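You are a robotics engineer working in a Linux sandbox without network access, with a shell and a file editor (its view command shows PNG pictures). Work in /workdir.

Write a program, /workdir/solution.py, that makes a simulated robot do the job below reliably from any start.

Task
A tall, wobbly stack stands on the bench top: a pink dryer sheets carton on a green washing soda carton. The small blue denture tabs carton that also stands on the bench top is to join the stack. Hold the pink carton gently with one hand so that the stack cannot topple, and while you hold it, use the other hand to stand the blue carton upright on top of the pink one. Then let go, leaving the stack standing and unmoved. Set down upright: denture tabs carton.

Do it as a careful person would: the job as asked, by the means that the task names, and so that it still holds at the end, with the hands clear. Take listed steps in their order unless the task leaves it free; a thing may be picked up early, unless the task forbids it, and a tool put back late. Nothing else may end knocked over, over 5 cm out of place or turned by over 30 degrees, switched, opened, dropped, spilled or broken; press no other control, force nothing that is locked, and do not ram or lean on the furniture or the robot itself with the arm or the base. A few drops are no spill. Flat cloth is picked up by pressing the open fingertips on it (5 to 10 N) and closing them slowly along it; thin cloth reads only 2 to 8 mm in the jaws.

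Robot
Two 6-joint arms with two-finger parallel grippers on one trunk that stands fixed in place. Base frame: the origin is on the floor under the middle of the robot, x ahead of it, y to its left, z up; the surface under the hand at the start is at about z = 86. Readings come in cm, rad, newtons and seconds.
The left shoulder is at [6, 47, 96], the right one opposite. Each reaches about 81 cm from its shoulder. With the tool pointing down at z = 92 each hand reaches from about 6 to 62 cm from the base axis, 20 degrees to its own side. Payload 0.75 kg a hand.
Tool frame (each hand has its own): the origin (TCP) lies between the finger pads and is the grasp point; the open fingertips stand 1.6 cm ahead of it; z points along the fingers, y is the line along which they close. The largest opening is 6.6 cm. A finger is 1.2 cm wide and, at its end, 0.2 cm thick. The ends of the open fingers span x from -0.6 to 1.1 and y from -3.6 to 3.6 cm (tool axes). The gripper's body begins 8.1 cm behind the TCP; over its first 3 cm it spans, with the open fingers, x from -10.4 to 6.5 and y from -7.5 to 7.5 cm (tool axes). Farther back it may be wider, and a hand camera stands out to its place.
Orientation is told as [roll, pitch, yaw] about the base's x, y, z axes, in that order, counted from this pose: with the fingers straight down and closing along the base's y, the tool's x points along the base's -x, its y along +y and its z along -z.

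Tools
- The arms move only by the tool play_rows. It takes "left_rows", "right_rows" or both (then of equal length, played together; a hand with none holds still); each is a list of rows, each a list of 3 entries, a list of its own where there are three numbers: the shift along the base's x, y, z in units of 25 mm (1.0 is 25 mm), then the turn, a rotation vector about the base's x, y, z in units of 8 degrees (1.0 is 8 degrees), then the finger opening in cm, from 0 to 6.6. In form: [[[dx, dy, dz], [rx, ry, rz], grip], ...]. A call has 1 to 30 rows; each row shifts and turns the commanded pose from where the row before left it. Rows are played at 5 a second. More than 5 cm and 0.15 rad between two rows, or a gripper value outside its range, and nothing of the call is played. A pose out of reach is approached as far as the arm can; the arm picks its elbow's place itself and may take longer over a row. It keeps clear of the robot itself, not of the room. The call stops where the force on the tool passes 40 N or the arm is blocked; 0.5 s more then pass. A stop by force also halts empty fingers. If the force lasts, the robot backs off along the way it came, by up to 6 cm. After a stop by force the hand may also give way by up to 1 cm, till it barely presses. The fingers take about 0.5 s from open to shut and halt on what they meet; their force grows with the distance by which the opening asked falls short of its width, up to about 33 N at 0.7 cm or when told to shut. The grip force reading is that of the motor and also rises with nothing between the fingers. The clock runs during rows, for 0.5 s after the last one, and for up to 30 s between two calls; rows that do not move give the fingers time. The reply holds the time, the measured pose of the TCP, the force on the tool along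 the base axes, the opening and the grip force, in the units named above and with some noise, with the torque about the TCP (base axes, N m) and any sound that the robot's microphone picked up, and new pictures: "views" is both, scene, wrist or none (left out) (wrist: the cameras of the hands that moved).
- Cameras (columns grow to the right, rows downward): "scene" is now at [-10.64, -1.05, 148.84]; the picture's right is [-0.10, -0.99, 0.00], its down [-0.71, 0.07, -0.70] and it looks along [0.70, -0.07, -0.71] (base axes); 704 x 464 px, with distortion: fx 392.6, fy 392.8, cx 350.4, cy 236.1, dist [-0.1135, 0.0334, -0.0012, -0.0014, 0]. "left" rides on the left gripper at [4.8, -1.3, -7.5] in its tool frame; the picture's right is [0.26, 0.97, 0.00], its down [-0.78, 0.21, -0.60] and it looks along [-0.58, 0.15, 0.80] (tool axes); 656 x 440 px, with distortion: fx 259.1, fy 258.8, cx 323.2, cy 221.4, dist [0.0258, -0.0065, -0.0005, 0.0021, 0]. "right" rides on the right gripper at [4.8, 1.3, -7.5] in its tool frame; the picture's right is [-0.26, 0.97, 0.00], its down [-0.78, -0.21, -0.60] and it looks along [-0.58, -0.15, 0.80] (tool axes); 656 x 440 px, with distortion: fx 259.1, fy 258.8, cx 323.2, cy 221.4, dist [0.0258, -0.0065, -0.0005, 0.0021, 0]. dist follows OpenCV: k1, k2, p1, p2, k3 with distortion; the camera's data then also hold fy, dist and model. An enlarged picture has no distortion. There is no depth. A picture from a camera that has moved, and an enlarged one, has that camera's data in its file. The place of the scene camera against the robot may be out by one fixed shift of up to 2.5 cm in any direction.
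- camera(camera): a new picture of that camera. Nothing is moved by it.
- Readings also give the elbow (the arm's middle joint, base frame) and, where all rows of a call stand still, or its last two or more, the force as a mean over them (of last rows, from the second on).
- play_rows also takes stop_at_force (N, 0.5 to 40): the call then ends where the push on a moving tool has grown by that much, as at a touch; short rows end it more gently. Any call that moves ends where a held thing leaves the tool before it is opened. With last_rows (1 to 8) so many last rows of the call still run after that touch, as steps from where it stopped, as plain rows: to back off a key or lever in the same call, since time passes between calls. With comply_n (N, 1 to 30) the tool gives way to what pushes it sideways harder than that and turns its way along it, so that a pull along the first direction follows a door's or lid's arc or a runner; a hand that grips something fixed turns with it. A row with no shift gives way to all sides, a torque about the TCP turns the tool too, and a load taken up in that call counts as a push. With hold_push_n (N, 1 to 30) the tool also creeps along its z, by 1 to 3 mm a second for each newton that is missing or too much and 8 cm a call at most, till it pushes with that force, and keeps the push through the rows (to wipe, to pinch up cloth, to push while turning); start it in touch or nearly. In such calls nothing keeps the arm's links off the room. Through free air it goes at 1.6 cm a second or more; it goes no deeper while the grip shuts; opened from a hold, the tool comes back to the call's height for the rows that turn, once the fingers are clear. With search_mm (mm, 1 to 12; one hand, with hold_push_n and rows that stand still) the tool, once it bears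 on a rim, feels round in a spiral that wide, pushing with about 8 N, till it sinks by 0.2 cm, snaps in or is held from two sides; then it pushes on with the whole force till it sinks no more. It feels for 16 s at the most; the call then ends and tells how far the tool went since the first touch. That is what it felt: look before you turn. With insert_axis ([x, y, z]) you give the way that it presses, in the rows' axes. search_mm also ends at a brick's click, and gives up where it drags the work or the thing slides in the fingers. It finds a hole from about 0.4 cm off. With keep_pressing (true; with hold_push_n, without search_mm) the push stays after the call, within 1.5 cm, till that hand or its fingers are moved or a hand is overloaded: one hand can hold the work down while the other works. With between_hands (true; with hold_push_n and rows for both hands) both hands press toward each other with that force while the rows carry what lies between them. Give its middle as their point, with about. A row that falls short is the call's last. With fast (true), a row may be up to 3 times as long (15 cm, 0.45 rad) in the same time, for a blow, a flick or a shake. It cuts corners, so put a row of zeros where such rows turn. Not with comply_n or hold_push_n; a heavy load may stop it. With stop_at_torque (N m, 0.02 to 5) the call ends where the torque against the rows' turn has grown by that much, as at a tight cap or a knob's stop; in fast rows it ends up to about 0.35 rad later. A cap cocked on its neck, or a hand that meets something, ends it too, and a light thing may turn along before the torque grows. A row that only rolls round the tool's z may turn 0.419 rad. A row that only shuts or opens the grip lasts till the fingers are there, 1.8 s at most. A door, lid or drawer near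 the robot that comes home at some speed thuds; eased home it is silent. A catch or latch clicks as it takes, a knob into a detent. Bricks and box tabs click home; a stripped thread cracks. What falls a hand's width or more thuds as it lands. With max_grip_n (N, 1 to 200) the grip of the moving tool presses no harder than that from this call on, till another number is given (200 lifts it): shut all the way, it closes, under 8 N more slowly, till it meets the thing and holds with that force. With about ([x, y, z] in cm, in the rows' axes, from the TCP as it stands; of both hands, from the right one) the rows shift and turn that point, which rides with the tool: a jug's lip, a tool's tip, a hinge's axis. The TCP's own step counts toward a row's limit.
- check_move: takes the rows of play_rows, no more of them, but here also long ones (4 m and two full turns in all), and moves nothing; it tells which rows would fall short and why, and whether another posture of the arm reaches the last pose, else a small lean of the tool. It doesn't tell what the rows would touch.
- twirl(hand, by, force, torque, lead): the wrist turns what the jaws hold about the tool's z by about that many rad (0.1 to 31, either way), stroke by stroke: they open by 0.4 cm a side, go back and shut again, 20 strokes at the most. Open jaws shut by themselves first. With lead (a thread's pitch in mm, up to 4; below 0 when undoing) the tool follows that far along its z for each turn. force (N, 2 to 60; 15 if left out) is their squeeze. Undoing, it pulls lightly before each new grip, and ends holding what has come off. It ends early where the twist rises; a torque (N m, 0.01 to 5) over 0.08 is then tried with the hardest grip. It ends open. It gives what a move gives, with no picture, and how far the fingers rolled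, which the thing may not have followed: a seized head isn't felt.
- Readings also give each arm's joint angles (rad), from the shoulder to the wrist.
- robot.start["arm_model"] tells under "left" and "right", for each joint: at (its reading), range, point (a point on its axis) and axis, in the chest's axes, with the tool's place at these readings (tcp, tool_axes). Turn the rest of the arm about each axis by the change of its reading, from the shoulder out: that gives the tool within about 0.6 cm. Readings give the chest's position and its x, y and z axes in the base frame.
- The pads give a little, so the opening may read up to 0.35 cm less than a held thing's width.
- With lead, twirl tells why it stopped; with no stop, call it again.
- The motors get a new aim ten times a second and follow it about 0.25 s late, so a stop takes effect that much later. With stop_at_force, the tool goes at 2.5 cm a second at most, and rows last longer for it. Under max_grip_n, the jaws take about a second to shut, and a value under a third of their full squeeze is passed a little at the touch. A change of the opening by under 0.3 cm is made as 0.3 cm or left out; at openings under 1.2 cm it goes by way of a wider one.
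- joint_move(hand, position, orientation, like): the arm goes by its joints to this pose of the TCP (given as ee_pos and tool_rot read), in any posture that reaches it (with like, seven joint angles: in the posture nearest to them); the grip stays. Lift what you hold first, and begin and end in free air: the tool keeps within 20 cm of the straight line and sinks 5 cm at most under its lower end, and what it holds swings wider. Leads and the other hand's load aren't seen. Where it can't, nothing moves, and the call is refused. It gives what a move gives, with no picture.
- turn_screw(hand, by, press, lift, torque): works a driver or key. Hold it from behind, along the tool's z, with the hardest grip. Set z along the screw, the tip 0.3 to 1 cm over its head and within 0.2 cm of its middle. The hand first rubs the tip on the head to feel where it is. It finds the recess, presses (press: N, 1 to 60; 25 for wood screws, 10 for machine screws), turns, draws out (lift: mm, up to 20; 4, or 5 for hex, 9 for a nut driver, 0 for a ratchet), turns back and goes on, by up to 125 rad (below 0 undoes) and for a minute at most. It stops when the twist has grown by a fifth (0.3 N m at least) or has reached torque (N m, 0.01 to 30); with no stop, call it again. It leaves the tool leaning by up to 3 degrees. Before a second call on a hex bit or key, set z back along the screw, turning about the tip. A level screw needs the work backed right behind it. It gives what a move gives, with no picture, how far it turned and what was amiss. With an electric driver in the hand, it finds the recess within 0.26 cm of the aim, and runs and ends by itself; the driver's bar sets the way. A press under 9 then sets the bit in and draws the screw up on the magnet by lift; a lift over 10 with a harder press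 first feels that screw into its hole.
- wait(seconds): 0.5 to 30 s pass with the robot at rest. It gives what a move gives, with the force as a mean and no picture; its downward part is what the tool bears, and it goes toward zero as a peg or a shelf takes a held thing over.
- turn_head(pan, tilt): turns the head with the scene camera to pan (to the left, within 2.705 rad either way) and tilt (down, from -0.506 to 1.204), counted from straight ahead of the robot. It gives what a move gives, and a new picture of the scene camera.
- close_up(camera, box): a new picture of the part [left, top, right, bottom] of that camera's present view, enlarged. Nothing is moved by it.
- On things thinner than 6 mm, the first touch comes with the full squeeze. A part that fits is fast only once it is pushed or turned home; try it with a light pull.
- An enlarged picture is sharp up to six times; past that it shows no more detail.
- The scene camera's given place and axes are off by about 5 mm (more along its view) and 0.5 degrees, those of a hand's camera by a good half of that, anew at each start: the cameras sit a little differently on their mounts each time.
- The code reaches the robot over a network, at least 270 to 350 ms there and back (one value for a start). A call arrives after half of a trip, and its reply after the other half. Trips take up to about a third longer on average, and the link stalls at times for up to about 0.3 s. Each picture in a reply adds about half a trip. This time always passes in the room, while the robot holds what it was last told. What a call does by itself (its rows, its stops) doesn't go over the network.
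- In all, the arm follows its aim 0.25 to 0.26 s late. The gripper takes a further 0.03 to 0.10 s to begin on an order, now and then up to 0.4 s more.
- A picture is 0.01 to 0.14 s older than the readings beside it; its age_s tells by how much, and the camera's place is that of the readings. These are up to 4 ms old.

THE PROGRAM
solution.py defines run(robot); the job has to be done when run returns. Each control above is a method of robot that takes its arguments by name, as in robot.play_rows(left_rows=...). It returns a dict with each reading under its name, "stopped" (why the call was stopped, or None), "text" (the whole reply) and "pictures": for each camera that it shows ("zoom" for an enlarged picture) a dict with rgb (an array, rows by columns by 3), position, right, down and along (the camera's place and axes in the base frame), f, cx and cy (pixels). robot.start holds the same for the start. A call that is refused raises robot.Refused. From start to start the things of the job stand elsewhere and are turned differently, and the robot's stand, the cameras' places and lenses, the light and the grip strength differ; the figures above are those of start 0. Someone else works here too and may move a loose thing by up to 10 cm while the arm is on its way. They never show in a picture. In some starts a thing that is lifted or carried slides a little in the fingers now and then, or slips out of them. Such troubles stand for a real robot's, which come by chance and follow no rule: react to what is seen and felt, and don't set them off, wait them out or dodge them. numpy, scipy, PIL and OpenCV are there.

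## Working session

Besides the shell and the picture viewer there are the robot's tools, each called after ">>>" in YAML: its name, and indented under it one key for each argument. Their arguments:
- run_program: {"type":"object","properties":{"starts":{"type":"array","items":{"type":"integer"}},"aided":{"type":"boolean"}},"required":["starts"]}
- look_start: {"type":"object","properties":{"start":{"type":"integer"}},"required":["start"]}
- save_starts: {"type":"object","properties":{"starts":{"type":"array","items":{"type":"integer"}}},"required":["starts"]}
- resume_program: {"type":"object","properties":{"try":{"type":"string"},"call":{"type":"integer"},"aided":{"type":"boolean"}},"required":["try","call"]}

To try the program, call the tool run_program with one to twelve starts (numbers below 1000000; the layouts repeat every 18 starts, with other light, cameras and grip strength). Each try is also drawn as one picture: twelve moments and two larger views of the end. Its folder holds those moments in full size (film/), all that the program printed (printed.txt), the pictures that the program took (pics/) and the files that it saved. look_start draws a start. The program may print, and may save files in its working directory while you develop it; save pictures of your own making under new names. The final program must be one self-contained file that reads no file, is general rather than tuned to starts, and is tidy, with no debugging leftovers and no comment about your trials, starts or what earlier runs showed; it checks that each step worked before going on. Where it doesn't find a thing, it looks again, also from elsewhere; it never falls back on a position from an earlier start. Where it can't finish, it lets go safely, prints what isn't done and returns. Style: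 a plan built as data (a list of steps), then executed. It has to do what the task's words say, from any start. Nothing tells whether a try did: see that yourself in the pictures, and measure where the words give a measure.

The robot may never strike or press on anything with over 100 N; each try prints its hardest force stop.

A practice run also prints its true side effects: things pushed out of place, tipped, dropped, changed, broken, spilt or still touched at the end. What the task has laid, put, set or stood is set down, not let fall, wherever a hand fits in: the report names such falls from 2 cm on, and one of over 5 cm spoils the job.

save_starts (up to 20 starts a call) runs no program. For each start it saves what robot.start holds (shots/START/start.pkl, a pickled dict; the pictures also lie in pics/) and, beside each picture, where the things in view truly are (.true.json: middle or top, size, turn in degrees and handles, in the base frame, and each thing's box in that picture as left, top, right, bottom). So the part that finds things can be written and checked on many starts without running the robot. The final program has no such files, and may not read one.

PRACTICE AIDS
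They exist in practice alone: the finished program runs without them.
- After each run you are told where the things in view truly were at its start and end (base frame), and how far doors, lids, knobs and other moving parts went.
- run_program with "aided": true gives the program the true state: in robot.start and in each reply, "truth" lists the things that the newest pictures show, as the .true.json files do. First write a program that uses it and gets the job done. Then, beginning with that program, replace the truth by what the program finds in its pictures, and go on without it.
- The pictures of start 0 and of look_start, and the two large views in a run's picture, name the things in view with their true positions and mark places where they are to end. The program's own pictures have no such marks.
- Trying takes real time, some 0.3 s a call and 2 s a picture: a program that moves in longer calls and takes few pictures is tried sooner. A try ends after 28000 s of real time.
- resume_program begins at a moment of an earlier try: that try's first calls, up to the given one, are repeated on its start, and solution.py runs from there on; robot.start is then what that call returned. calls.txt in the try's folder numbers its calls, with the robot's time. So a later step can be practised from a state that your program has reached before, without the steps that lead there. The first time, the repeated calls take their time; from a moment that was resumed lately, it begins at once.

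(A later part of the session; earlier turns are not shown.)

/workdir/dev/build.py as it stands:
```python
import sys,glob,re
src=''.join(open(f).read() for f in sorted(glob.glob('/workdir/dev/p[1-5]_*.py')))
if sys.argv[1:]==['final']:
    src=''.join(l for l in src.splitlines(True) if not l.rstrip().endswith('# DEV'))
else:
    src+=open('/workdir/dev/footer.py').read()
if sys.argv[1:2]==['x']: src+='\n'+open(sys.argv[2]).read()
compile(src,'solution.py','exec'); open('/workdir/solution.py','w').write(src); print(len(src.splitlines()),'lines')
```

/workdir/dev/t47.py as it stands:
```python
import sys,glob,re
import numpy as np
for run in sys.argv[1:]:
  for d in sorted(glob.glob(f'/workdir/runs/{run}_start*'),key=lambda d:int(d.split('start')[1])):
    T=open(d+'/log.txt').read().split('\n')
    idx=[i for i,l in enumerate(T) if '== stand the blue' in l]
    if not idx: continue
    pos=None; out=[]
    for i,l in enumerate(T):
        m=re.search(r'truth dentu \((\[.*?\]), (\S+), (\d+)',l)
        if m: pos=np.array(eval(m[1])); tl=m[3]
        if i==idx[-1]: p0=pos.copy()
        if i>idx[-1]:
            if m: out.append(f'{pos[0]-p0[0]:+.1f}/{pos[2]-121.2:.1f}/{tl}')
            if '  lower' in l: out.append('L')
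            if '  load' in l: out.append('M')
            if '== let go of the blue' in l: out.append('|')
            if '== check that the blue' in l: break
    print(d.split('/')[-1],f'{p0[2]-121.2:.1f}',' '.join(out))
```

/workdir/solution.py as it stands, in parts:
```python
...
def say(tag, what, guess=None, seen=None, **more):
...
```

>>> run_program:
  starts: [56,43,55,53]
  aided: true

```text
start 56: the program ran to its end; ended at 202 s after 80 calls; force stops 0; side effects: none; picture: runs/024_start56/film.png
truly, at the start (base frame, cm): dryer sheets box middle [41.0, 5.0, 108.5], turned -90.0 degrees; denture tabs box middle [44.0, -15.8, 91.2], turned 88.0 degrees; hair colour box middle [35.0, 30.0, 91.2], turned -90.0 degrees; toothbrush head middle [58.8, -53.0, 104.9], turned -90.0 degrees; ultraviolet steriliser box start button middle [52.8, 45.9, 91.2], slid to -0.0 (shut 0.0, open 0.3); electric toothbrush power button middle [57.4, -53.0, 96.5], slid to -0.0 (shut 0.0, open 0.3); ultraviolet steriliser box lid middle [54.9, 59.0, 91.7], turned to -0.0 degrees (shut 0.0, open 100.0); electric toothbrush middle [59.0, -53.0, 93.5], turned -90.0 degrees; ultraviolet steriliser box middle [55.0, 56.6, 88.5], turned -90.0 degrees; brush washer pad middle [57.0, 33.0, 89.3], turned to 0.0 degrees (shut 0.0, open 360.0); bench jug middle [57.5, -25.0, 93.2], turned 0.0 degrees; brush washer middle [57.0, 31.5, 89.8], turned -90.0 degrees; rechargeable battery middle [51.9, -70.0, 86.7], turned -94.0 degrees
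truly, at the end (base frame, cm): dryer sheets box middle [40.9, 5.1, 108.5], turned -90.0 degrees; denture tabs box middle [40.9, 5.1, 121.2], turned 87.0 degrees; hair colour box middle [35.0, 30.0, 91.2], turned -90.0 degrees; toothbrush head middle [58.8, -53.0, 104.9], turned -90.0 degrees; ultraviolet steriliser box start button middle [52.8, 45.9, 91.2], slid to -0.0 (shut 0.0, open 0.3); electric toothbrush power button middle [57.4, -53.0, 96.5], slid to -0.0 (shut 0.0, open 0.3); ultraviolet steriliser box lid middle [54.9, 59.0, 91.7], turned to -0.0 degrees (shut 0.0, open 100.0); electric toothbrush middle [59.0, -53.0, 93.5], turned -90.0 degrees; ultraviolet steriliser box middle [55.0, 56.6, 88.5], turned -90.0 degrees; brush washer pad middle [57.0, 33.0, 89.3], turned to 0.0 degrees (shut 0.0, open 360.0); brush washer middle [57.0, 31.5, 89.8], turned -90.0 degrees; bench jug middle [57.5, -25.0, 93.2], turned 0.0 degrees; brush washer switch middle [55.8, 26.1, 89.3], slid to 0.0 (shut 0.0, open 1.8); rechargeable battery middle [51.9, -70.0, 86.7], turned -94.0 degrees
truly, parts that move: ultraviolet steriliser box start button slides from 0 (shut) to 3 (open) mm: -0 at the start, -0 to -0 on the way, -0 at the end; electric toothbrush power button slides from 0 (shut) to 3 (open) mm: -0 at the start, -0 to -0 on the way, -0 at the end; ultraviolet steriliser box lid turns from 0 (shut) to 100 (open) degrees: -0 at the start, -0 to -0 on the way, -0 at the end; brush washer pad turns from 0 (shut) to 360 (open) degrees: 0 at the start, 0 to 0 on the way, 0 at the end; brush washer switch slides from 0 (shut) to 18 (open) mm: 0 at the start, 0 to 0 on the way, 0 at the end; straightener arm turns from 0 (shut) to 9 (open) degrees: 9 at the start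, 9 to 9 on the way, 9 at the end; bench third top drawer slides from 0 (shut) to 400 (open) mm: 0 at the start, 0 to 0 on the way, 0 at the end; roller heater lid turns from 0 (shut) to 100 (open) degrees: -0 at the start, -0 to -0 on the way, -0 at the end
Done: the blue carton stands on the stack, and both hands are clear.
calls 80 time 201.7

start 43: the program ran to its end; ended at 148 s after 55 calls; force stops 0; side effects: none; picture: runs/024_start43/film.png
truly, at the start (base frame, cm): dryer sheets box middle [46.0, 5.0, 108.5], turned -90.0 degrees; denture tabs box middle [47.1, -22.9, 91.2], turned -175.0 degrees; hair colour box middle [40.0, 30.0, 91.2], turned -90.0 degrees; toothbrush head middle [63.8, -53.0, 104.9], turned -90.0 degrees; ultraviolet steriliser box start button middle [57.8, 45.9, 91.2], slid to -0.0 (shut 0.0, open 0.3); electric toothbrush power button middle [62.4, -53.0, 96.5], slid to -0.0 (shut 0.0, open 0.3); ultraviolet steriliser box lid middle [59.9, 59.0, 91.7], turned to -0.0 degrees (shut 0.0, open 100.0); electric toothbrush middle [64.0, -53.0, 93.5], turned -90.0 degrees; ultraviolet steriliser box middle [60.0, 56.6, 88.5], turned -90.0 degrees; brush washer pad middle [62.0, 33.0, 89.3], turned to 0.0 degrees (shut 0.0, open 360.0); brush washer middle [62.0, 31.5, 89.8], turned -90.0 degrees; bench jug middle [62.5, -25.0, 93.2], turned 0.0 degrees
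truly, at the end (base frame, cm): dryer sheets box middle [46.0, 5.0, 108.5], turned -90.0 degrees; denture tabs box middle [46.0, 5.2, 121.2], turned -105.0 degrees; hair colour box middle [40.0, 30.0, 91.2], turned -90.0 degrees; toothbrush head middle [63.8, -53.0, 104.9], turned -90.0 degrees; ultraviolet steriliser box start button middle [57.8, 45.9, 91.2], slid to -0.0 (shut 0.0, open 0.3); electric toothbrush power button middle [62.4, -53.0, 96.5], slid to -0.0 (shut 0.0, open 0.3); ultraviolet steriliser box lid middle [59.9, 59.0, 91.7], turned to -0.0 degrees (shut 0.0, open 100.0); electric toothbrush middle [64.0, -53.0, 93.5], turned -90.0 degrees; ultraviolet steriliser box middle [60.0, 56.6, 88.5], turned -90.0 degrees; bench light switch middle [14.0, -88.6, 115.0], turned to 14.0 degrees (shut 0.0, open 14.0); brush washer pad middle [62.0, 33.0, 89.3], turned to 0.0 degrees (shut 0.0, open 360.0)
truly, parts that move: ultraviolet steriliser box start button slides from 0 (shut) to 3 (open) mm: -0 at the start, -0 to -0 on the way, -0 at the end; electric toothbrush power button slides from 0 (shut) to 3 (open) mm: -0 at the start, -0 to -0 on the way, -0 at the end; ultraviolet steriliser box lid turns from 0 (shut) to 100 (open) degrees: -0 at the start, -0 to -0 on the way, -0 at the end; brush washer pad turns from 0 (shut) to 360 (open) degrees: 0 at the start, 0 to 0 on the way, 0 at the end; brush washer switch slides from 0 (shut) to 18 (open) mm: 0 at the start, 0 to 0 on the way, 0 at the end; bench third top drawer slides from 0 (shut) to 400 (open) mm: 0 at the start, 0 to 0 on the way, 0 at the end; straightener arm turns from 0 (shut) to 9 (open) degrees: 9 at the start, 9 to 9 on the way, 9 at the end; wax warmer dial turns from 0 (shut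) to 180 (open) degrees: 0 at the start, 0 to 0 on the way, 0 at the end
Done: the blue carton stands on the stack, and both hands are clear.
calls 55 time 147.2

start 55: the program ran to its end; ended at 138 s after 52 calls; force stops 0; side effects: none; picture: runs/024_start55/film.png
truly, at the start (base frame, cm): dryer sheets box middle [46.0, 5.0, 108.5], turned -90.0 degrees; denture tabs box middle [52.6, -9.9, 91.2], turned -171.0 degrees; hair colour box middle [40.0, 30.0, 91.2], turned -90.0 degrees; toothbrush head middle [63.8, -53.0, 104.9], turned -90.0 degrees; ultraviolet steriliser box start button middle [57.8, 45.9, 91.2], slid to -0.0 (shut 0.0, open 0.3); electric toothbrush power button middle [62.4, -53.0, 96.5], slid to -0.0 (shut 0.0, open 0.3); ultraviolet steriliser box lid middle [59.9, 59.0, 91.7], turned to -0.0 degrees (shut 0.0, open 100.0); electric toothbrush middle [64.0, -53.0, 93.5], turned -90.0 degrees; ultraviolet steriliser box middle [60.0, 56.6, 88.5], turned -90.0 degrees; brush washer pad middle [62.0, 33.0, 89.3], turned to 0.0 degrees (shut 0.0, open 360.0); brush washer middle [62.0, 31.5, 89.8], turned -90.0 degrees; bench jug middle [62.5, -25.0, 93.2], turned 0.0 degrees
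truly, at the end (base frame, cm): dryer sheets box middle [46.1, 5.0, 108.5], turned -90.0 degrees; denture tabs box middle [45.6, 4.9, 121.2], turned -109.0 degrees; hair colour box middle [40.0, 30.0, 91.2], turned -90.0 degrees; toothbrush head middle [63.8, -53.0, 104.9], turned -90.0 degrees; ultraviolet steriliser box start button middle [57.8, 45.9, 91.2], slid to -0.0 (shut 0.0, open 0.3); electric toothbrush power button middle [62.4, -53.0, 96.5], slid to -0.0 (shut 0.0, open 0.3); ultraviolet steriliser box lid middle [59.9, 59.0, 91.7], turned to -0.0 degrees (shut 0.0, open 100.0); electric toothbrush middle [64.0, -53.0, 93.5], turned -90.0 degrees; ultraviolet steriliser box middle [60.0, 56.6, 88.5], turned -90.0 degrees; bench light switch middle [14.0, -88.6, 115.0], turned to 14.0 degrees (shut 0.0, open 14.0); brush washer pad middle [62.0, 33.0, 89.3], turned to 0.0 degrees (shut 0.0, open 360.0)
truly, parts that move: ultraviolet steriliser box start button slides from 0 (shut) to 3 (open) mm: -0 at the start, -0 to -0 on the way, -0 at the end; electric toothbrush power button slides from 0 (shut) to 3 (open) mm: -0 at the start, -0 to -0 on the way, -0 at the end; ultraviolet steriliser box lid turns from 0 (shut) to 100 (open) degrees: -0 at the start, -0 to -0 on the way, -0 at the end; brush washer pad turns from 0 (shut) to 360 (open) degrees: 0 at the start, 0 to 0 on the way, 0 at the end; brush washer switch slides from 0 (shut) to 18 (open) mm: 0 at the start, 0 to 0 on the way, 0 at the end; wax warmer dial turns from 0 (shut) to 180 (open) degrees: 0 at the start, 0 to 0 on the way, 0 at the end; bench third top drawer slides from 0 (shut) to 400 (open) mm: 0 at the start, 0 to 0 on the way, 0 at the end; roller heater switch slides from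 0 (shut) to 18 (open) mm: 0 at the start, 0 to 0 on the way, 0 at the end
Done: the blue carton stands on the stack, and both hands are clear.
calls 52 time 137.6

start 53: the program ran to its end; ended at 179 s after 65 calls; force stops 0; side effects: none; picture: runs/024_start53/film.png
truly, at the start (base frame, cm): dryer sheets box middle [41.0, 5.0, 108.5], turned -90.0 degrees; denture tabs box middle [31.9, -2.2, 91.2], turned -54.0 degrees; hair colour box middle [35.0, 30.0, 91.2], turned -90.0 degrees; toothbrush head middle [58.8, -53.0, 104.9], turned -90.0 degrees; ultraviolet steriliser box start button middle [52.8, 45.9, 91.2], slid to -0.0 (shut 0.0, open 0.3); electric toothbrush power button middle [57.4, -53.0, 96.5], slid to -0.0 (shut 0.0, open 0.3); ultraviolet steriliser box lid middle [54.9, 59.0, 91.7], turned to -0.0 degrees (shut 0.0, open 100.0); electric toothbrush middle [59.0, -53.0, 93.5], turned -90.0 degrees; ultraviolet steriliser box middle [55.0, 56.6, 88.5], turned -90.0 degrees; brush washer pad middle [57.0, 33.0, 89.3], turned to 0.0 degrees (shut 0.0, open 360.0); brush washer middle [57.0, 31.5, 89.8], turned -90.0 degrees; bench jug middle [57.5, -25.0, 93.2], turned 0.0 degrees; rechargeable battery middle [51.9, -70.0, 86.7], turned -94.0 degrees
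truly, at the end (base frame, cm): dryer sheets box middle [40.9, 4.9, 108.5], turned -90.0 degrees; denture tabs box middle [41.1, 4.6, 121.2], turned -94.0 degrees; hair colour box middle [35.0, 30.0, 91.2], turned -90.0 degrees; toothbrush head middle [58.8, -53.0, 104.9], turned -90.0 degrees; ultraviolet steriliser box start button middle [52.8, 45.9, 91.2], slid to -0.0 (shut 0.0, open 0.3); electric toothbrush power button middle [57.4, -53.0, 96.5], slid to -0.0 (shut 0.0, open 0.3); ultraviolet steriliser box lid middle [54.9, 59.0, 91.7], turned to -0.0 degrees (shut 0.0, open 100.0); electric toothbrush middle [59.0, -53.0, 93.5], turned -90.0 degrees; ultraviolet steriliser box middle [55.0, 56.6, 88.5], turned -90.0 degrees; brush washer pad middle [57.0, 33.0, 89.3], turned to 0.0 degrees (shut 0.0, open 360.0); brush washer middle [57.0, 31.5, 89.8], turned -90.0 degrees; bench jug middle [57.5, -25.0, 93.2], turned 0.0 degrees; brush washer switch middle [55.8, 26.1, 89.3], slid to 0.0 (shut 0.0, open 1.8); rechargeable battery middle [51.9, -70.0, 86.7], turned -94.0 degrees
truly, parts that move: ultraviolet steriliser box start button slides from 0 (shut) to 3 (open) mm: -0 at the start, -0 to -0 on the way, -0 at the end; electric toothbrush power button slides from 0 (shut) to 3 (open) mm: -0 at the start, -0 to -0 on the way, -0 at the end; ultraviolet steriliser box lid turns from 0 (shut) to 100 (open) degrees: -0 at the start, -0 to -0 on the way, -0 at the end; brush washer pad turns from 0 (shut) to 360 (open) degrees: 0 at the start, 0 to 0 on the way, 0 at the end; brush washer switch slides from 0 (shut) to 18 (open) mm: 0 at the start, 0 to 0 on the way, 0 at the end; roller heater switch slides from 0 (shut) to 18 (open) mm: 0 at the start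, 0 to 0 on the way, 0 at the end; bench third top drawer slides from 0 (shut) to 400 (open) mm: 0 at the start, 0 to 0 on the way, 0 at the end; wax warmer dial turns from 0 (shut) to 180 (open) degrees: 0 at the start, 0 to 0 on the way, 0 at the end
Done: the blue carton stands on the stack, and both hands are clear.
calls 65 time 178.1
```

```bash
cd /workdir/dev; python3 t47.py 024; python3 build.py final; cp ../solution.py final_v1.py; grep -c "say(" ../solution.py
```

```text
024_start43 0.9 -0.1/0.9/1 -0.2/0.1/0 L -0.4/0.0/0 L -0.4/0.0/0 M -0.4/1.3/0 +0.3/1.4/1 +0.3/1.5/1 +0.3/0.0/0 L +0.3/0.1/0 M | +0.3/0.0/0
024_start53 1.2 -0.2/0.0/0 L -0.2/0.1/0 M -0.2/1.2/0 +0.4/1.4/2 +0.5/0.1/2 L +0.5/0.2/2 M | +0.5/0.3/2 +0.5/0.1/0
024_start55 0.9 -0.2/0.1/1 L -0.2/0.0/0 L -0.2/0.2/1 -0.2/0.1/1 M | -0.1/0.0/0
024_start56 0.7 +0.0/0.8/2 -0.1/0.1/1 L -0.2/0.0/0 L M -0.4/1.9/0 +0.5/1.6/1 +0.3/1.7/1 +0.4/0.0/0 L +0.3/0.0/0 M | +0.4/0.0/0 +0.4/0.0/0
1399 lines
0
```

>>> run_program:
  starts: [200,201,202,203,204,205,206,207,208]

```text
start 200: the program ran to its end; ended at 193 s after 78 calls; force stops 0; side effects: none; picture: runs/025_start200/film.png
truly, at the start (base frame, cm): dryer sheets box middle [41.0, 5.0, 108.5], turned -90.0 degrees; denture tabs box middle [44.0, -15.8, 91.2], turned 88.0 degrees; hair colour box middle [35.0, 30.0, 91.2], turned -90.0 degrees; toothbrush head middle [58.8, -53.0, 104.9], turned -90.0 degrees; ultraviolet steriliser box start button middle [52.8, 45.9, 91.2], slid to -0.0 (shut 0.0, open 0.3); electric toothbrush power button middle [57.4, -53.0, 96.5], slid to -0.0 (shut 0.0, open 0.3); ultraviolet steriliser box lid middle [54.9, 59.0, 91.7], turned to -0.0 degrees (shut 0.0, open 100.0); electric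 toothbrush middle [59.0, -53.0, 93.5], turned -90.0 degrees; ultraviolet steriliser box middle [55.0, 56.6, 88.5], turned -90.0 degrees; brush washer pad middle [57.0, 33.0, 89.3], turned to 0.0 degrees (shut 0.0, open 360.0); bench jug middle [57.5, -25.0, 93.2], turned 0.0 degrees; brush washer middle [57.0, 31.5, 89.8], turned -90.0 degrees; brush washer switch middle [55.8, 26.1, 89.3], slid to 0.0 (shut 0.0, open 1.8); rechargeable battery middle [51.9, -70.0, 86.7], turned -94.0 degrees
truly, at the end (base frame, cm): dryer sheets box middle [41.0, 5.0, 108.5], turned -90.0 degrees; denture tabs box middle [40.9, 5.0, 121.2], turned 90.0 degrees; hair colour box middle [35.0, 30.0, 91.2], turned -90.0 degrees; toothbrush head middle [58.8, -53.0, 104.9], turned -90.0 degrees; ultraviolet steriliser box start button middle [52.8, 45.9, 91.2], slid to -0.0 (shut 0.0, open 0.3); electric toothbrush power button middle [57.4, -53.0, 96.5], slid to -0.0 (shut 0.0, open 0.3); ultraviolet steriliser box lid middle [54.9, 59.0, 91.7], turned to -0.0 degrees (shut 0.0, open 100.0); electric toothbrush middle [59.0, -53.0, 93.5], turned -90.0 degrees; ultraviolet steriliser box middle [55.0, 56.6, 88.5], turned -90.0 degrees; brush washer pad middle [57.0, 33.0, 89.3], turned to 0.0 degrees (shut 0.0, open 360.0); brush washer middle [57.0, 31.5, 89.8], turned -90.0 degrees; bench jug middle [57.5, -25.0, 93.2], turned 0.0 degrees; brush washer switch middle [55.8, 26.1, 89.3], slid to 0.0 (shut 0.0, open 1.8); rechargeable battery middle [51.9, -70.0, 86.7], turned -94.0 degrees
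truly, parts that move: ultraviolet steriliser box start button slides from 0 (shut) to 3 (open) mm: -0 at the start, -0 to -0 on the way, -0 at the end; electric toothbrush power button slides from 0 (shut) to 3 (open) mm: -0 at the start, -0 to -0 on the way, -0 at the end; ultraviolet steriliser box lid turns from 0 (shut) to 100 (open) degrees: -0 at the start, -0 to -0 on the way, -0 at the end; brush washer pad turns from 0 (shut) to 360 (open) degrees: 0 at the start, 0 to 0 on the way, 0 at the end; brush washer switch slides from 0 (shut) to 18 (open) mm: 0 at the start, 0 to 0 on the way, 0 at the end; straightener arm turns from 0 (shut) to 9 (open) degrees: 9 at the start, 9 to 9 on the way, 9 at the end; bench third top drawer slides from 0 (shut) to 400 (open) mm: 0 at the start, 0 to 0 on the way, 0 at the end; roller heater switch slides from 0 (shut) to 18 (open) mm: 0 at the start, 0 to 0 on the way, 0 at the end
Done: the blue carton stands on the stack, and both hands are clear.

start 201: the program ran to its end; ended at 218 s after 83 calls; force stops 0; side effects: none; picture: runs/025_start201/film.png
truly, at the start (base frame, cm): dryer sheets box middle [41.0, 5.0, 108.5], turned -90.0 degrees; denture tabs box middle [33.0, -25.1, 91.2], turned -178.0 degrees; hair colour box middle [35.0, 30.0, 91.2], turned -90.0 degrees; toothbrush head middle [58.8, -53.0, 104.9], turned -90.0 degrees; ultraviolet steriliser box start button middle [52.8, 45.9, 91.2], slid to -0.0 (shut 0.0, open 0.3); electric toothbrush power button middle [57.4, -53.0, 96.5], slid to -0.0 (shut 0.0, open 0.3); ultraviolet steriliser box lid middle [54.9, 59.0, 91.7], turned to -0.0 degrees (shut 0.0, open 100.0); electric toothbrush middle [59.0, -53.0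, 93.5], turned -90.0 degrees; ultraviolet steriliser box middle [55.0, 56.6, 88.5], turned -90.0 degrees; brush washer pad middle [57.0, 33.0, 89.3], turned to 0.0 degrees (shut 0.0, open 360.0); brush washer middle [57.0, 31.5, 89.8], turned -90.0 degrees; bench jug middle [57.5, -25.0, 93.2], turned 0.0 degrees; brush washer switch middle [55.8, 26.1, 89.3], slid to 0.0 (shut 0.0, open 1.8); rechargeable battery middle [51.9, -70.0, 86.7], turned -94.0 degrees
truly, at the end (base frame, cm): dryer sheets box middle [40.9, 5.2, 108.5], turned -90.0 degrees; denture tabs box middle [40.9, 5.1, 121.2], turned -89.0 degrees; hair colour box middle [35.0, 30.0, 91.2], turned -90.0 degrees; toothbrush head middle [58.8, -53.0, 104.9], turned -90.0 degrees; ultraviolet steriliser box start button middle [52.8, 45.9, 91.2], slid to -0.0 (shut 0.0, open 0.3); electric toothbrush power button middle [57.4, -53.0, 96.5], slid to -0.0 (shut 0.0, open 0.3); ultraviolet steriliser box lid middle [54.9, 59.0, 91.7], turned to -0.0 degrees (shut 0.0, open 100.0); electric toothbrush middle [59.0, -53.0, 93.5], turned -90.0 degrees; ultraviolet steriliser box middle [55.0, 56.6, 88.5], turned -90.0 degrees; brush washer pad middle [57.0, 33.0, 89.3], turned to 0.0 degrees (shut 0.0, open 360.0); brush washer middle [57.0, 31.5, 89.8], turned -90.0 degrees; bench jug middle [57.5, -25.0, 93.2], turned 0.0 degrees; brush washer switch middle [55.8, 26.1, 89.3], slid to 0.0 (shut 0.0, open 1.8); rechargeable battery middle [51.9, -70.0, 86.7], turned -94.0 degrees
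truly, parts that move: ultraviolet steriliser box start button slides from 0 (shut) to 3 (open) mm: -0 at the start, -0 to -0 on the way, -0 at the end; electric toothbrush power button slides from 0 (shut) to 3 (open) mm: -0 at the start, -0 to -0 on the way, -0 at the end; ultraviolet steriliser box lid turns from 0 (shut) to 100 (open) degrees: -0 at the start, -0 to -0 on the way, -0 at the end; brush washer pad turns from 0 (shut) to 360 (open) degrees: 0 at the start, 0 to 0 on the way, 0 at the end; brush washer switch slides from 0 (shut) to 18 (open) mm: 0 at the start, 0 to 0 on the way, 0 at the end; wax warmer dial turns from 0 (shut) to 180 (open) degrees: 0 at the start, 0 to 0 on the way, 0 at the end; bench third top drawer slides from 0 (shut) to 400 (open) mm: 0 at the start, 0 to 0 on the way, 0 at the end; wax warmer lid turns from 0 (shut) to 105 (open) degrees: -0 at the start, -0 to -0 on the way, -0 at the end
Could not pick up the blue carton: the blue carton has slid in the fingers.
Done: the blue carton stands on the stack, and both hands are clear.

start 202: the program ran to its end; ended at 153 s after 60 calls; force stops 0; side effects: none; picture: runs/025_start202/film.png
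truly, at the start (base frame, cm): dryer sheets box middle [41.0, 5.0, 108.5], turned -90.0 degrees; denture tabs box middle [36.9, -15.8, 91.2], turned -43.0 degrees; hair colour box middle [35.0, 30.0, 91.2], turned -90.0 degrees; toothbrush head middle [58.8, -53.0, 104.9], turned -90.0 degrees; ultraviolet steriliser box start button middle [52.8, 45.9, 91.2], slid to -0.0 (shut 0.0, open 0.3); electric toothbrush power button middle [57.4, -53.0, 96.5], slid to -0.0 (shut 0.0, open 0.3); ultraviolet steriliser box lid middle [54.9, 59.0, 91.7], turned to -0.0 degrees (shut 0.0, open 100.0); electric toothbrush middle [59.0, -53.0, 93.5], turned -90.0 degrees; ultraviolet steriliser box middle [55.0, 56.6, 88.5], turned -90.0 degrees; brush washer pad middle [57.0, 33.0, 89.3], turned to 0.0 degrees (shut 0.0, open 360.0); brush washer middle [57.0, 31.5, 89.8], turned -90.0 degrees; bench jug middle [57.5, -25.0, 93.2], turned 0.0 degrees; brush washer switch middle [55.8, 26.1, 89.3], slid to 0.0 (shut 0.0, open 1.8); rechargeable battery middle [51.9, -70.0, 86.7], turned -94.0 degrees
truly, at the end (base frame, cm): dryer sheets box middle [40.9, 5.1, 108.5], turned -90.0 degrees; denture tabs box middle [41.0, 4.8, 121.2], turned 86.0 degrees; hair colour box middle [35.0, 30.0, 91.2], turned -90.0 degrees; toothbrush head middle [58.8, -53.0, 104.9], turned -90.0 degrees; ultraviolet steriliser box start button middle [52.8, 45.9, 91.2], slid to -0.0 (shut 0.0, open 0.3); electric toothbrush power button middle [57.4, -53.0, 96.5], slid to -0.0 (shut 0.0, open 0.3); ultraviolet steriliser box lid middle [54.9, 59.0, 91.7], turned to -0.0 degrees (shut 0.0, open 100.0); electric toothbrush middle [59.0, -53.0, 93.5], turned -90.0 degrees; ultraviolet steriliser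 box middle [55.0, 56.6, 88.5], turned -90.0 degrees; brush washer pad middle [57.0, 33.0, 89.3], turned to 0.0 degrees (shut 0.0, open 360.0); brush washer middle [57.0, 31.5, 89.8], turned -90.0 degrees; bench jug middle [57.5, -25.0, 93.2], turned 0.0 degrees; brush washer switch middle [55.8, 26.1, 89.3], slid to 0.0 (shut 0.0, open 1.8); rechargeable battery middle [51.9, -70.0, 86.7], turned -94.0 degrees
truly, parts that move: ultraviolet steriliser box start button slides from 0 (shut) to 3 (open) mm: -0 at the start, -0 to -0 on the way, -0 at the end; electric toothbrush power button slides from 0 (shut) to 3 (open) mm: -0 at the start, -0 to -0 on the way, -0 at the end; ultraviolet steriliser box lid turns from 0 (shut) to 100 (open) degrees: -0 at the start, -0 to -0 on the way, -0 at the end; brush washer pad turns from 0 (shut) to 360 (open) degrees: 0 at the start, 0 to 0 on the way, 0 at the end; brush washer switch slides from 0 (shut) to 18 (open) mm: 0 at the start, 0 to 0 on the way, 0 at the end; bench third top drawer slides from 0 (shut) to 400 (open) mm: 0 at the start, 0 to 0 on the way, 0 at the end; wax warmer lid turns from 0 (shut) to 105 (open) degrees: -0 at the start, -0 to -0 on the way, -0 at the end
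Done: the blue carton stands on the stack, and both hands are clear.

start 203: the program ran to its end; ended at 150 s after 57 calls; force stops 0; side effects: none; picture: runs/025_start203/film.png
truly, at the start (base frame, cm): dryer sheets box middle [41.0, 5.0, 108.5], turned -90.0 degrees; denture tabs box middle [28.6, -24.2, 91.2], turned 0.0 degrees; hair colour box middle [35.0, 30.0, 91.2], turned -90.0 degrees; toothbrush head middle [58.8, -53.0, 104.9], turned -90.0 degrees; ultraviolet steriliser box start button middle [52.8, 45.9, 91.2], slid to -0.0 (shut 0.0, open 0.3); electric toothbrush power button middle [57.4, -53.0, 96.5], slid to -0.0 (shut 0.0, open 0.3); ultraviolet steriliser box lid middle [54.9, 59.0, 91.7], turned to -0.0 degrees (shut 0.0, open 100.0); electric toothbrush middle [59.0, -53.0, 93.5], turned -90.0 degrees; ultraviolet steriliser box middle [55.0, 56.6, 88.5], turned -90.0 degrees; brush washer pad middle [57.0, 33.0, 89.3], turned to 0.0 degrees (shut 0.0, open 360.0); brush washer middle [57.0, 31.5, 89.8], turned -90.0 degrees; bench jug middle [57.5, -25.0, 93.2], turned 0.0 degrees; brush washer switch middle [55.8, 26.1, 89.3], slid to 0.0 (shut 0.0, open 1.8); rechargeable battery middle [51.9, -70.0, 86.7], turned -94.0 degrees
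truly, at the end (base frame, cm): dryer sheets box middle [41.0, 5.0, 108.5], turned -90.0 degrees; denture tabs box middle [40.6, 5.0, 121.2], turned 87.0 degrees; hair colour box middle [35.0, 30.0, 91.2], turned -90.0 degrees; toothbrush head middle [58.8, -53.0, 104.9], turned -90.0 degrees; ultraviolet steriliser box start button middle [52.8, 45.9, 91.2], slid to -0.0 (shut 0.0, open 0.3); electric toothbrush power button middle [57.4, -53.0, 96.5], slid to -0.0 (shut 0.0, open 0.3); ultraviolet steriliser box lid middle [54.9, 59.0, 91.7], turned to -0.0 degrees (shut 0.0, open 100.0); electric toothbrush middle [59.0, -53.0, 93.5], turned -90.0 degrees; ultraviolet steriliser box middle [55.0, 56.6, 88.5], turned -90.0 degrees; brush washer pad middle [57.0, 33.0, 89.3], turned to 0.0 degrees (shut 0.0, open 360.0); brush washer middle [57.0, 31.5, 89.8], turned -90.0 degrees; bench jug middle [57.5, -25.0, 93.2], turned 0.0 degrees; brush washer switch middle [55.8, 26.1, 89.3], slid to 0.0 (shut 0.0, open 1.8); rechargeable battery middle [51.9, -70.0, 86.7], turned -94.0 degrees
truly, parts that move: ultraviolet steriliser box start button slides from 0 (shut) to 3 (open) mm: -0 at the start, -0 to -0 on the way, -0 at the end; electric toothbrush power button slides from 0 (shut) to 3 (open) mm: -0 at the start, -0 to -0 on the way, -0 at the end; ultraviolet steriliser box lid turns from 0 (shut) to 100 (open) degrees: -0 at the start, -0 to -0 on the way, -0 at the end; brush washer pad turns from 0 (shut) to 360 (open) degrees: 0 at the start, 0 to 0 on the way, 0 at the end; brush washer switch slides from 0 (shut) to 18 (open) mm: 0 at the start, 0 to 0 on the way, 0 at the end; wax warmer dial turns from 0 (shut) to 180 (open) degrees: 0 at the start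, 0 to 0 on the way, 0 at the end; bench third top drawer slides from 0 (shut) to 400 (open) mm: 0 at the start, 0 to 0 on the way, 0 at the end; wax warmer lid turns from 0 (shut) to 105 (open) degrees: -0 at the start, -0 to -0 on the way, -0 at the end
Done: the blue carton stands on the stack, and both hands are clear.

start 204: the program ran to its end; ended at 169 s after 69 calls; force stops 0; side effects: none; picture: runs/025_start204/film.png
truly, at the start (base frame, cm): dryer sheets box middle [41.0, 5.0, 108.5], turned -90.0 degrees; denture tabs box middle [35.4, -8.8, 91.2], turned 47.0 degrees; hair colour box middle [35.0, 30.0, 91.2], turned -90.0 degrees; toothbrush head middle [58.8, -53.0, 104.9], turned -90.0 degrees; ultraviolet steriliser box start button middle [52.8, 45.9, 91.2], slid to -0.0 (shut 0.0, open 0.3); electric toothbrush power button middle [57.4, -53.0, 96.5], slid to -0.0 (shut 0.0, open 0.3); ultraviolet steriliser box lid middle [54.9, 59.0, 91.7], turned to -0.0 degrees (shut 0.0, open 100.0); electric toothbrush middle [59.0, -53.0, 93.5], turned -90.0 degrees; ultraviolet steriliser box middle [55.0, 56.6, 88.5], turned -90.0 degrees; brush washer pad middle [57.0, 33.0, 89.3], turned to 0.0 degrees (shut 0.0, open 360.0); brush washer middle [57.0, 31.5, 89.8], turned -90.0 degrees; bench jug middle [57.5, -25.0, 93.2], turned 0.0 degrees; brush washer switch middle [55.8, 26.1, 89.3], slid to 0.0 (shut 0.0, open 1.8); rechargeable battery middle [51.9, -70.0, 86.7], turned -94.0 degrees
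truly, at the end (base frame, cm): dryer sheets box middle [40.9, 5.1, 108.5], turned -90.0 degrees; denture tabs box middle [41.0, 5.1, 121.2], turned 89.0 degrees; hair colour box middle [35.0, 30.0, 91.2], turned -90.0 degrees; toothbrush head middle [58.8, -53.0, 104.9], turned -90.0 degrees; ultraviolet steriliser box start button middle [52.8, 45.9, 91.2], slid to -0.0 (shut 0.0, open 0.3); electric toothbrush power button middle [57.4, -53.0, 96.5], slid to -0.0 (shut 0.0, open 0.3); ultraviolet steriliser box lid middle [54.9, 59.0, 91.7], turned to -0.0 degrees (shut 0.0, open 100.0); electric toothbrush middle [59.0, -53.0, 93.5], turned -90.0 degrees; ultraviolet steriliser box middle [55.0, 56.6, 88.5], turned -90.0 degrees; brush washer pad middle [57.0, 33.0, 89.3], turned to 0.0 degrees (shut 0.0, open 360.0); brush washer middle [57.0, 31.5, 89.8], turned -90.0 degrees; bench jug middle [57.5, -25.0, 93.2], turned 0.0 degrees; brush washer switch middle [55.8, 26.1, 89.3], slid to 0.0 (shut 0.0, open 1.8); rechargeable battery middle [51.9, -70.0, 86.7], turned -94.0 degrees
truly, parts that move: ultraviolet steriliser box start button slides from 0 (shut) to 3 (open) mm: -0 at the start, -0 to -0 on the way, -0 at the end; electric toothbrush power button slides from 0 (shut) to 3 (open) mm: -0 at the start, -0 to -0 on the way, -0 at the end; ultraviolet steriliser box lid turns from 0 (shut) to 100 (open) degrees: -0 at the start, -0 to -0 on the way, -0 at the end; brush washer pad turns from 0 (shut) to 360 (open) degrees: 0 at the start, 0 to 0 on the way, 0 at the end; brush washer switch slides from 0 (shut) to 18 (open) mm: 0 at the start, 0 to 0 on the way, 0 at the end; bench third top drawer slides from 0 (shut) to 400 (open) mm: 0 at the start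, 0 to 0 on the way, 0 at the end; wax warmer lid turns from 0 (shut) to 105 (open) degrees: -0 at the start, -0 to -0 on the way, -0 at the end
Done: the blue carton stands on the stack, and both hands are clear.

start 205: the program ran to its end; ended at 146 s after 56 calls; force stops 0; side effects: none; picture: runs/025_start205/film.png
truly, at the start (base frame, cm): dryer sheets box middle [46.0, 5.0, 108.5], turned -90.0 degrees; denture tabs box middle [47.1, -22.9, 91.2], turned -175.0 degrees; hair colour box middle [40.0, 30.0, 91.2], turned -90.0 degrees; toothbrush head middle [63.8, -53.0, 104.9], turned -90.0 degrees; ultraviolet steriliser box start button middle [57.8, 45.9, 91.2], slid to -0.0 (shut 0.0, open 0.3); electric toothbrush power button middle [62.4, -53.0, 96.5], slid to -0.0 (shut 0.0, open 0.3); ultraviolet steriliser box lid middle [59.9, 59.0, 91.7], turned to -0.0 degrees (shut 0.0, open 100.0); electric toothbrush middle [64.0, -53.0, 93.5], turned -90.0 degrees; ultraviolet steriliser box middle [60.0, 56.6, 88.5], turned -90.0 degrees; brush washer pad middle [62.0, 33.0, 89.3], turned to 0.0 degrees (shut 0.0, open 360.0); brush washer middle [62.0, 31.5, 89.8], turned -90.0 degrees; bench jug middle [62.5, -25.0, 93.2], turned 0.0 degrees
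truly, at the end (base frame, cm): dryer sheets box middle [46.0, 5.0, 108.5], turned -90.0 degrees; denture tabs box middle [46.0, 5.2, 121.2], turned -116.0 degrees; hair colour box middle [40.0, 30.0, 91.2], turned -90.0 degrees; toothbrush head middle [63.8, -53.0, 104.9], turned -90.0 degrees; ultraviolet steriliser box start button middle [57.8, 45.9, 91.2], slid to -0.0 (shut 0.0, open 0.3); electric toothbrush power button middle [62.4, -53.0, 96.5], slid to -0.0 (shut 0.0, open 0.3); ultraviolet steriliser box lid middle [59.9, 59.0, 91.7], turned to -0.0 degrees (shut 0.0, open 100.0); ultraviolet steriliser box middle [60.0, 56.6, 88.5], turned -90.0 degrees; electric toothbrush middle [64.0, -53.0, 93.5], turned -90.0 degrees; bench light switch middle [14.0, -88.6, 115.0], turned to 14.0 degrees (shut 0.0, open 14.0); brush washer pad middle [62.0, 33.0, 89.3], turned to 0.0 degrees (shut 0.0, open 360.0)
truly, parts that move: ultraviolet steriliser box start button slides from 0 (shut) to 3 (open) mm: -0 at the start, -0 to -0 on the way, -0 at the end; electric toothbrush power button slides from 0 (shut) to 3 (open) mm: -0 at the start, -0 to -0 on the way, -0 at the end; ultraviolet steriliser box lid turns from 0 (shut) to 100 (open) degrees: -0 at the start, -0 to -0 on the way, -0 at the end; brush washer pad turns from 0 (shut) to 360 (open) degrees: 0 at the start, 0 to 0 on the way, 0 at the end; brush washer switch slides from 0 (shut) to 18 (open) mm: 0 at the start, 0 to 0 on the way, 0 at the end; bench third top drawer slides from 0 (shut) to 400 (open) mm: 0 at the start, 0 to 0 on the way, 0 at the end; straightener arm turns from 0 (shut) to 9 (open) degrees: 9 at the start, 9 to 9 on the way, 9 at the end; wax warmer dial turns from 0 (shut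) to 180 (open) degrees: 0 at the start, 0 to 0 on the way, 0 at the end
Done: the blue carton stands on the stack, and both hands are clear.

start 206: the program ran to its end; ended at 162 s after 63 calls; force stops 0; side effects: none; picture: runs/025_start206/film.png
truly, at the start (base frame, cm): dryer sheets box middle [41.0, 5.0, 108.5], turned -90.0 degrees; denture tabs box middle [44.3, -13.2, 91.2], turned -154.0 degrees; hair colour box middle [35.0, 30.0, 91.2], turned -90.0 degrees; toothbrush head middle [58.8, -53.0, 104.9], turned -90.0 degrees; ultraviolet steriliser box start button middle [52.8, 45.9, 91.2], slid to -0.0 (shut 0.0, open 0.3); electric toothbrush power button middle [57.4, -53.0, 96.5], slid to -0.0 (shut 0.0, open 0.3); ultraviolet steriliser box lid middle [54.9, 59.0, 91.7], turned to -0.0 degrees (shut 0.0, open 100.0); electric toothbrush middle [59.0, -53.0, 93.5], turned -90.0 degrees; ultraviolet steriliser box middle [55.0, 56.6, 88.5], turned -90.0 degrees; brush washer pad middle [57.0, 33.0, 89.3], turned to 0.0 degrees (shut 0.0, open 360.0); brush washer middle [57.0, 31.5, 89.8], turned -90.0 degrees; bench jug middle [57.5, -25.0, 93.2], turned 0.0 degrees; brush washer switch middle [55.8, 26.1, 89.3], slid to 0.0 (shut 0.0, open 1.8); rechargeable battery middle [51.9, -70.0, 86.7], turned -94.0 degrees; rechargeable battery middle [55.9, -70.0, 86.7], turned -89.0 degrees
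truly, at the end (base frame, cm): dryer sheets box middle [40.9, 5.0, 108.5], turned -90.0 degrees; denture tabs box middle [41.0, 5.2, 121.2], turned -89.0 degrees; hair colour box middle [35.0, 30.0, 91.2], turned -90.0 degrees; toothbrush head middle [58.8, -53.0, 104.9], turned -90.0 degrees; ultraviolet steriliser box start button middle [52.8, 45.9, 91.2], slid to -0.0 (shut 0.0, open 0.3); electric toothbrush power button middle [57.4, -53.0, 96.5], slid to -0.0 (shut 0.0, open 0.3); ultraviolet steriliser box lid middle [54.9, 59.0, 91.7], turned to -0.0 degrees (shut 0.0, open 100.0); electric toothbrush middle [59.0, -53.0, 93.5], turned -90.0 degrees; ultraviolet steriliser box middle [55.0, 56.6, 88.5], turned -90.0 degrees; brush washer pad middle [57.0, 33.0, 89.3], turned to 0.0 degrees (shut 0.0, open 360.0); bench jug middle [57.5, -25.0, 93.2], turned 0.0 degrees; brush washer middle [57.0, 31.5, 89.8], turned -90.0 degrees; brush washer switch middle [55.8, 26.1, 89.3], slid to 0.0 (shut 0.0, open 1.8); rechargeable battery middle [51.9, -70.0, 86.7], turned -94.0 degrees
truly, parts that move: ultraviolet steriliser box start button slides from 0 (shut) to 3 (open) mm: -0 at the start, -0 to -0 on the way, -0 at the end; electric toothbrush power button slides from 0 (shut) to 3 (open) mm: -0 at the start, -0 to -0 on the way, -0 at the end; ultraviolet steriliser box lid turns from 0 (shut) to 100 (open) degrees: -0 at the start, -0 to -0 on the way, -0 at the end; brush washer pad turns from 0 (shut) to 360 (open) degrees: 0 at the start, 0 to 0 on the way, 0 at the end; brush washer switch slides from 0 (shut) to 18 (open) mm: 0 at the start, 0 to 0 on the way, 0 at the end; bench third top drawer slides from 0 (shut) to 400 (open) mm: 0 at the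 start, 0 to 0 on the way, 0 at the end; roller heater switch slides from 0 (shut) to 18 (open) mm: 0 at the start, 0 to 0 on the way, 0 at the end; wax warmer dial turns from 0 (shut) to 180 (open) degrees: 0 at the start, 0 to 0 on the way, 0 at the end
Done: the blue carton stands on the stack, and both hands are clear.

start 207: the program ran to its end; ended at 159 s after 59 calls; force stops 0; side effects: none; picture: runs/025_start207/film.png
truly, at the start (base frame, cm): dryer sheets box middle [41.0, 5.0, 108.5], turned -90.0 degrees; denture tabs box middle [33.0, -7.0, 91.2], turned -15.0 degrees; hair colour box middle [35.0, 30.0, 91.2], turned -90.0 degrees; toothbrush head middle [58.8, -53.0, 104.9], turned -90.0 degrees; ultraviolet steriliser box start button middle [52.8, 45.9, 91.2], slid to -0.0 (shut 0.0, open 0.3); electric toothbrush power button middle [57.4, -53.0, 96.5], slid to -0.0 (shut 0.0, open 0.3); ultraviolet steriliser box lid middle [54.9, 59.0, 91.7], turned to -0.0 degrees (shut 0.0, open 100.0); electric toothbrush middle [59.0, -53.0, 93.5], turned -90.0 degrees; ultraviolet steriliser box middle [55.0, 56.6, 88.5], turned -90.0 degrees; brush washer pad middle [57.0, 33.0, 89.3], turned to 0.0 degrees (shut 0.0, open 360.0); brush washer middle [57.0, 31.5, 89.8], turned -90.0 degrees; bench jug middle [57.5, -25.0, 93.2], turned 0.0 degrees; brush washer switch middle [55.8, 26.1, 89.3], slid to 0.0 (shut 0.0, open 1.8); rechargeable battery middle [51.9, -70.0, 86.7], turned -94.0 degrees
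truly, at the end (base frame, cm): dryer sheets box middle [41.0, 5.1, 108.5], turned -90.0 degrees; denture tabs box middle [40.9, 5.0, 121.2], turned 90.0 degrees; hair colour box middle [35.0, 30.0, 91.2], turned -90.0 degrees; toothbrush head middle [58.8, -53.0, 104.9], turned -90.0 degrees; ultraviolet steriliser box start button middle [52.8, 45.9, 91.2], slid to -0.0 (shut 0.0, open 0.3); electric toothbrush power button middle [57.4, -53.0, 96.5], slid to -0.0 (shut 0.0, open 0.3); ultraviolet steriliser box lid middle [54.9, 59.0, 91.7], turned to -0.0 degrees (shut 0.0, open 100.0); electric toothbrush middle [59.0, -53.0, 93.5], turned -90.0 degrees; ultraviolet steriliser box middle [55.0, 56.6, 88.5], turned -90.0 degrees; brush washer pad middle [57.0, 33.0, 89.3], turned to 0.0 degrees (shut 0.0, open 360.0); brush washer middle [57.0, 31.5, 89.8], turned -90.0 degrees; bench jug middle [57.5, -25.0, 93.2], turned 0.0 degrees; brush washer switch middle [55.8, 26.1, 89.3], slid to 0.0 (shut 0.0, open 1.8); rechargeable battery middle [51.9, -70.0, 86.7], turned -94.0 degrees
truly, parts that move: ultraviolet steriliser box start button slides from 0 (shut) to 3 (open) mm: -0 at the start, -0 to -0 on the way, -0 at the end; electric toothbrush power button slides from 0 (shut) to 3 (open) mm: -0 at the start, -0 to -0 on the way, -0 at the end; ultraviolet steriliser box lid turns from 0 (shut) to 100 (open) degrees: -0 at the start, -0 to -0 on the way, -0 at the end; brush washer pad turns from 0 (shut) to 360 (open) degrees: 0 at the start, 0 to 0 on the way, 0 at the end; brush washer switch slides from 0 (shut) to 18 (open) mm: 0 at the start, 0 to 0 on the way, 0 at the end; bench third top drawer slides from 0 (shut) to 400 (open) mm: 0 at the start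, 0 to 0 on the way, 0 at the end; wax warmer lid turns from 0 (shut) to 105 (open) degrees: -0 at the start, -0 to -0 on the way, -0 at the end
Done: the blue carton stands on the stack, and both hands are clear.

start 208: the program ran to its end; ended at 139 s after 54 calls; force stops 0; side effects: none; picture: runs/025_start208/film.png
truly, at the start (base frame, cm): dryer sheets box middle [41.0, 5.0, 108.5], turned -90.0 degrees; denture tabs box middle [30.9, -21.2, 91.2], turned 74.0 degrees; hair colour box middle [35.0, 30.0, 91.2], turned -90.0 degrees; toothbrush head middle [58.8, -53.0, 104.9], turned -90.0 degrees; ultraviolet steriliser box start button middle [52.8, 45.9, 91.2], slid to -0.0 (shut 0.0, open 0.3); electric toothbrush power button middle [57.4, -53.0, 96.5], slid to -0.0 (shut 0.0, open 0.3); ultraviolet steriliser box lid middle [54.9, 59.0, 91.7], turned to -0.0 degrees (shut 0.0, open 100.0); electric toothbrush middle [59.0, -53.0, 93.5], turned -90.0 degrees; ultraviolet steriliser box middle [55.0, 56.6, 88.5], turned -90.0 degrees; brush washer pad middle [57.0, 33.0, 89.3], turned to 0.0 degrees (shut 0.0, open 360.0); bench jug middle [57.5, -25.0, 93.2], turned 0.0 degrees; brush washer middle [57.0, 31.5, 89.8], turned -90.0 degrees; brush washer switch middle [55.8, 26.1, 89.3], slid to 0.0 (shut 0.0, open 1.8); rechargeable battery middle [51.9, -70.0, 86.7], turned -94.0 degrees
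truly, at the end (base frame, cm): dryer sheets box middle [40.9, 5.0, 108.5], turned -91.0 degrees; denture tabs box middle [40.4, 5.2, 121.2], turned 91.0 degrees; hair colour box middle [35.0, 30.0, 91.2], turned -90.0 degrees; toothbrush head middle [58.8, -53.0, 104.9], turned -90.0 degrees; ultraviolet steriliser box start button middle [52.8, 45.9, 91.2], slid to -0.0 (shut 0.0, open 0.3); electric toothbrush power button middle [57.4, -53.0, 96.5], slid to -0.0 (shut 0.0, open 0.3); ultraviolet steriliser box lid middle [54.9, 59.0, 91.7], turned to -0.0 degrees (shut 0.0, open 100.0); electric toothbrush middle [59.0, -53.0, 93.5], turned -90.0 degrees; ultraviolet steriliser box middle [55.0, 56.6, 88.5], turned -90.0 degrees; brush washer pad middle [57.0, 33.0, 89.3], turned to 0.0 degrees (shut 0.0, open 360.0); brush washer middle [57.0, 31.5, 89.8], turned -90.0 degrees; bench jug middle [57.5, -25.0, 93.2], turned 0.0 degrees; brush washer switch middle [55.8, 26.1, 89.3], slid to 0.0 (shut 0.0, open 1.8); rechargeable battery middle [51.9, -70.0, 86.7], turned -94.0 degrees
truly, parts that move: ultraviolet steriliser box start button slides from 0 (shut) to 3 (open) mm: -0 at the start, -0 to -0 on the way, -0 at the end; electric toothbrush power button slides from 0 (shut) to 3 (open) mm: -0 at the start, -0 to -0 on the way, -0 at the end; ultraviolet steriliser box lid turns from 0 (shut) to 100 (open) degrees: -0 at the start, -0 to -0 on the way, -0 at the end; brush washer pad turns from 0 (shut) to 360 (open) degrees: 0 at the start, 0 to 0 on the way, 0 at the end; brush washer switch slides from 0 (shut) to 18 (open) mm: 0 at the start, 0 to 0 on the way, 0 at the end; wax warmer dial turns from 0 (shut) to 180 (open) degrees: 0 at the start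, 0 to 0 on the way, 0 at the end; bench third top drawer slides from 0 (shut) to 400 (open) mm: 0 at the start, 0 to 0 on the way, 0 at the end; wax warmer lid turns from 0 (shut) to 105 (open) degrees: -0 at the start, -0 to -0 on the way, -0 at the end
Done: the blue carton stands on the stack, and both hands are clear.
```

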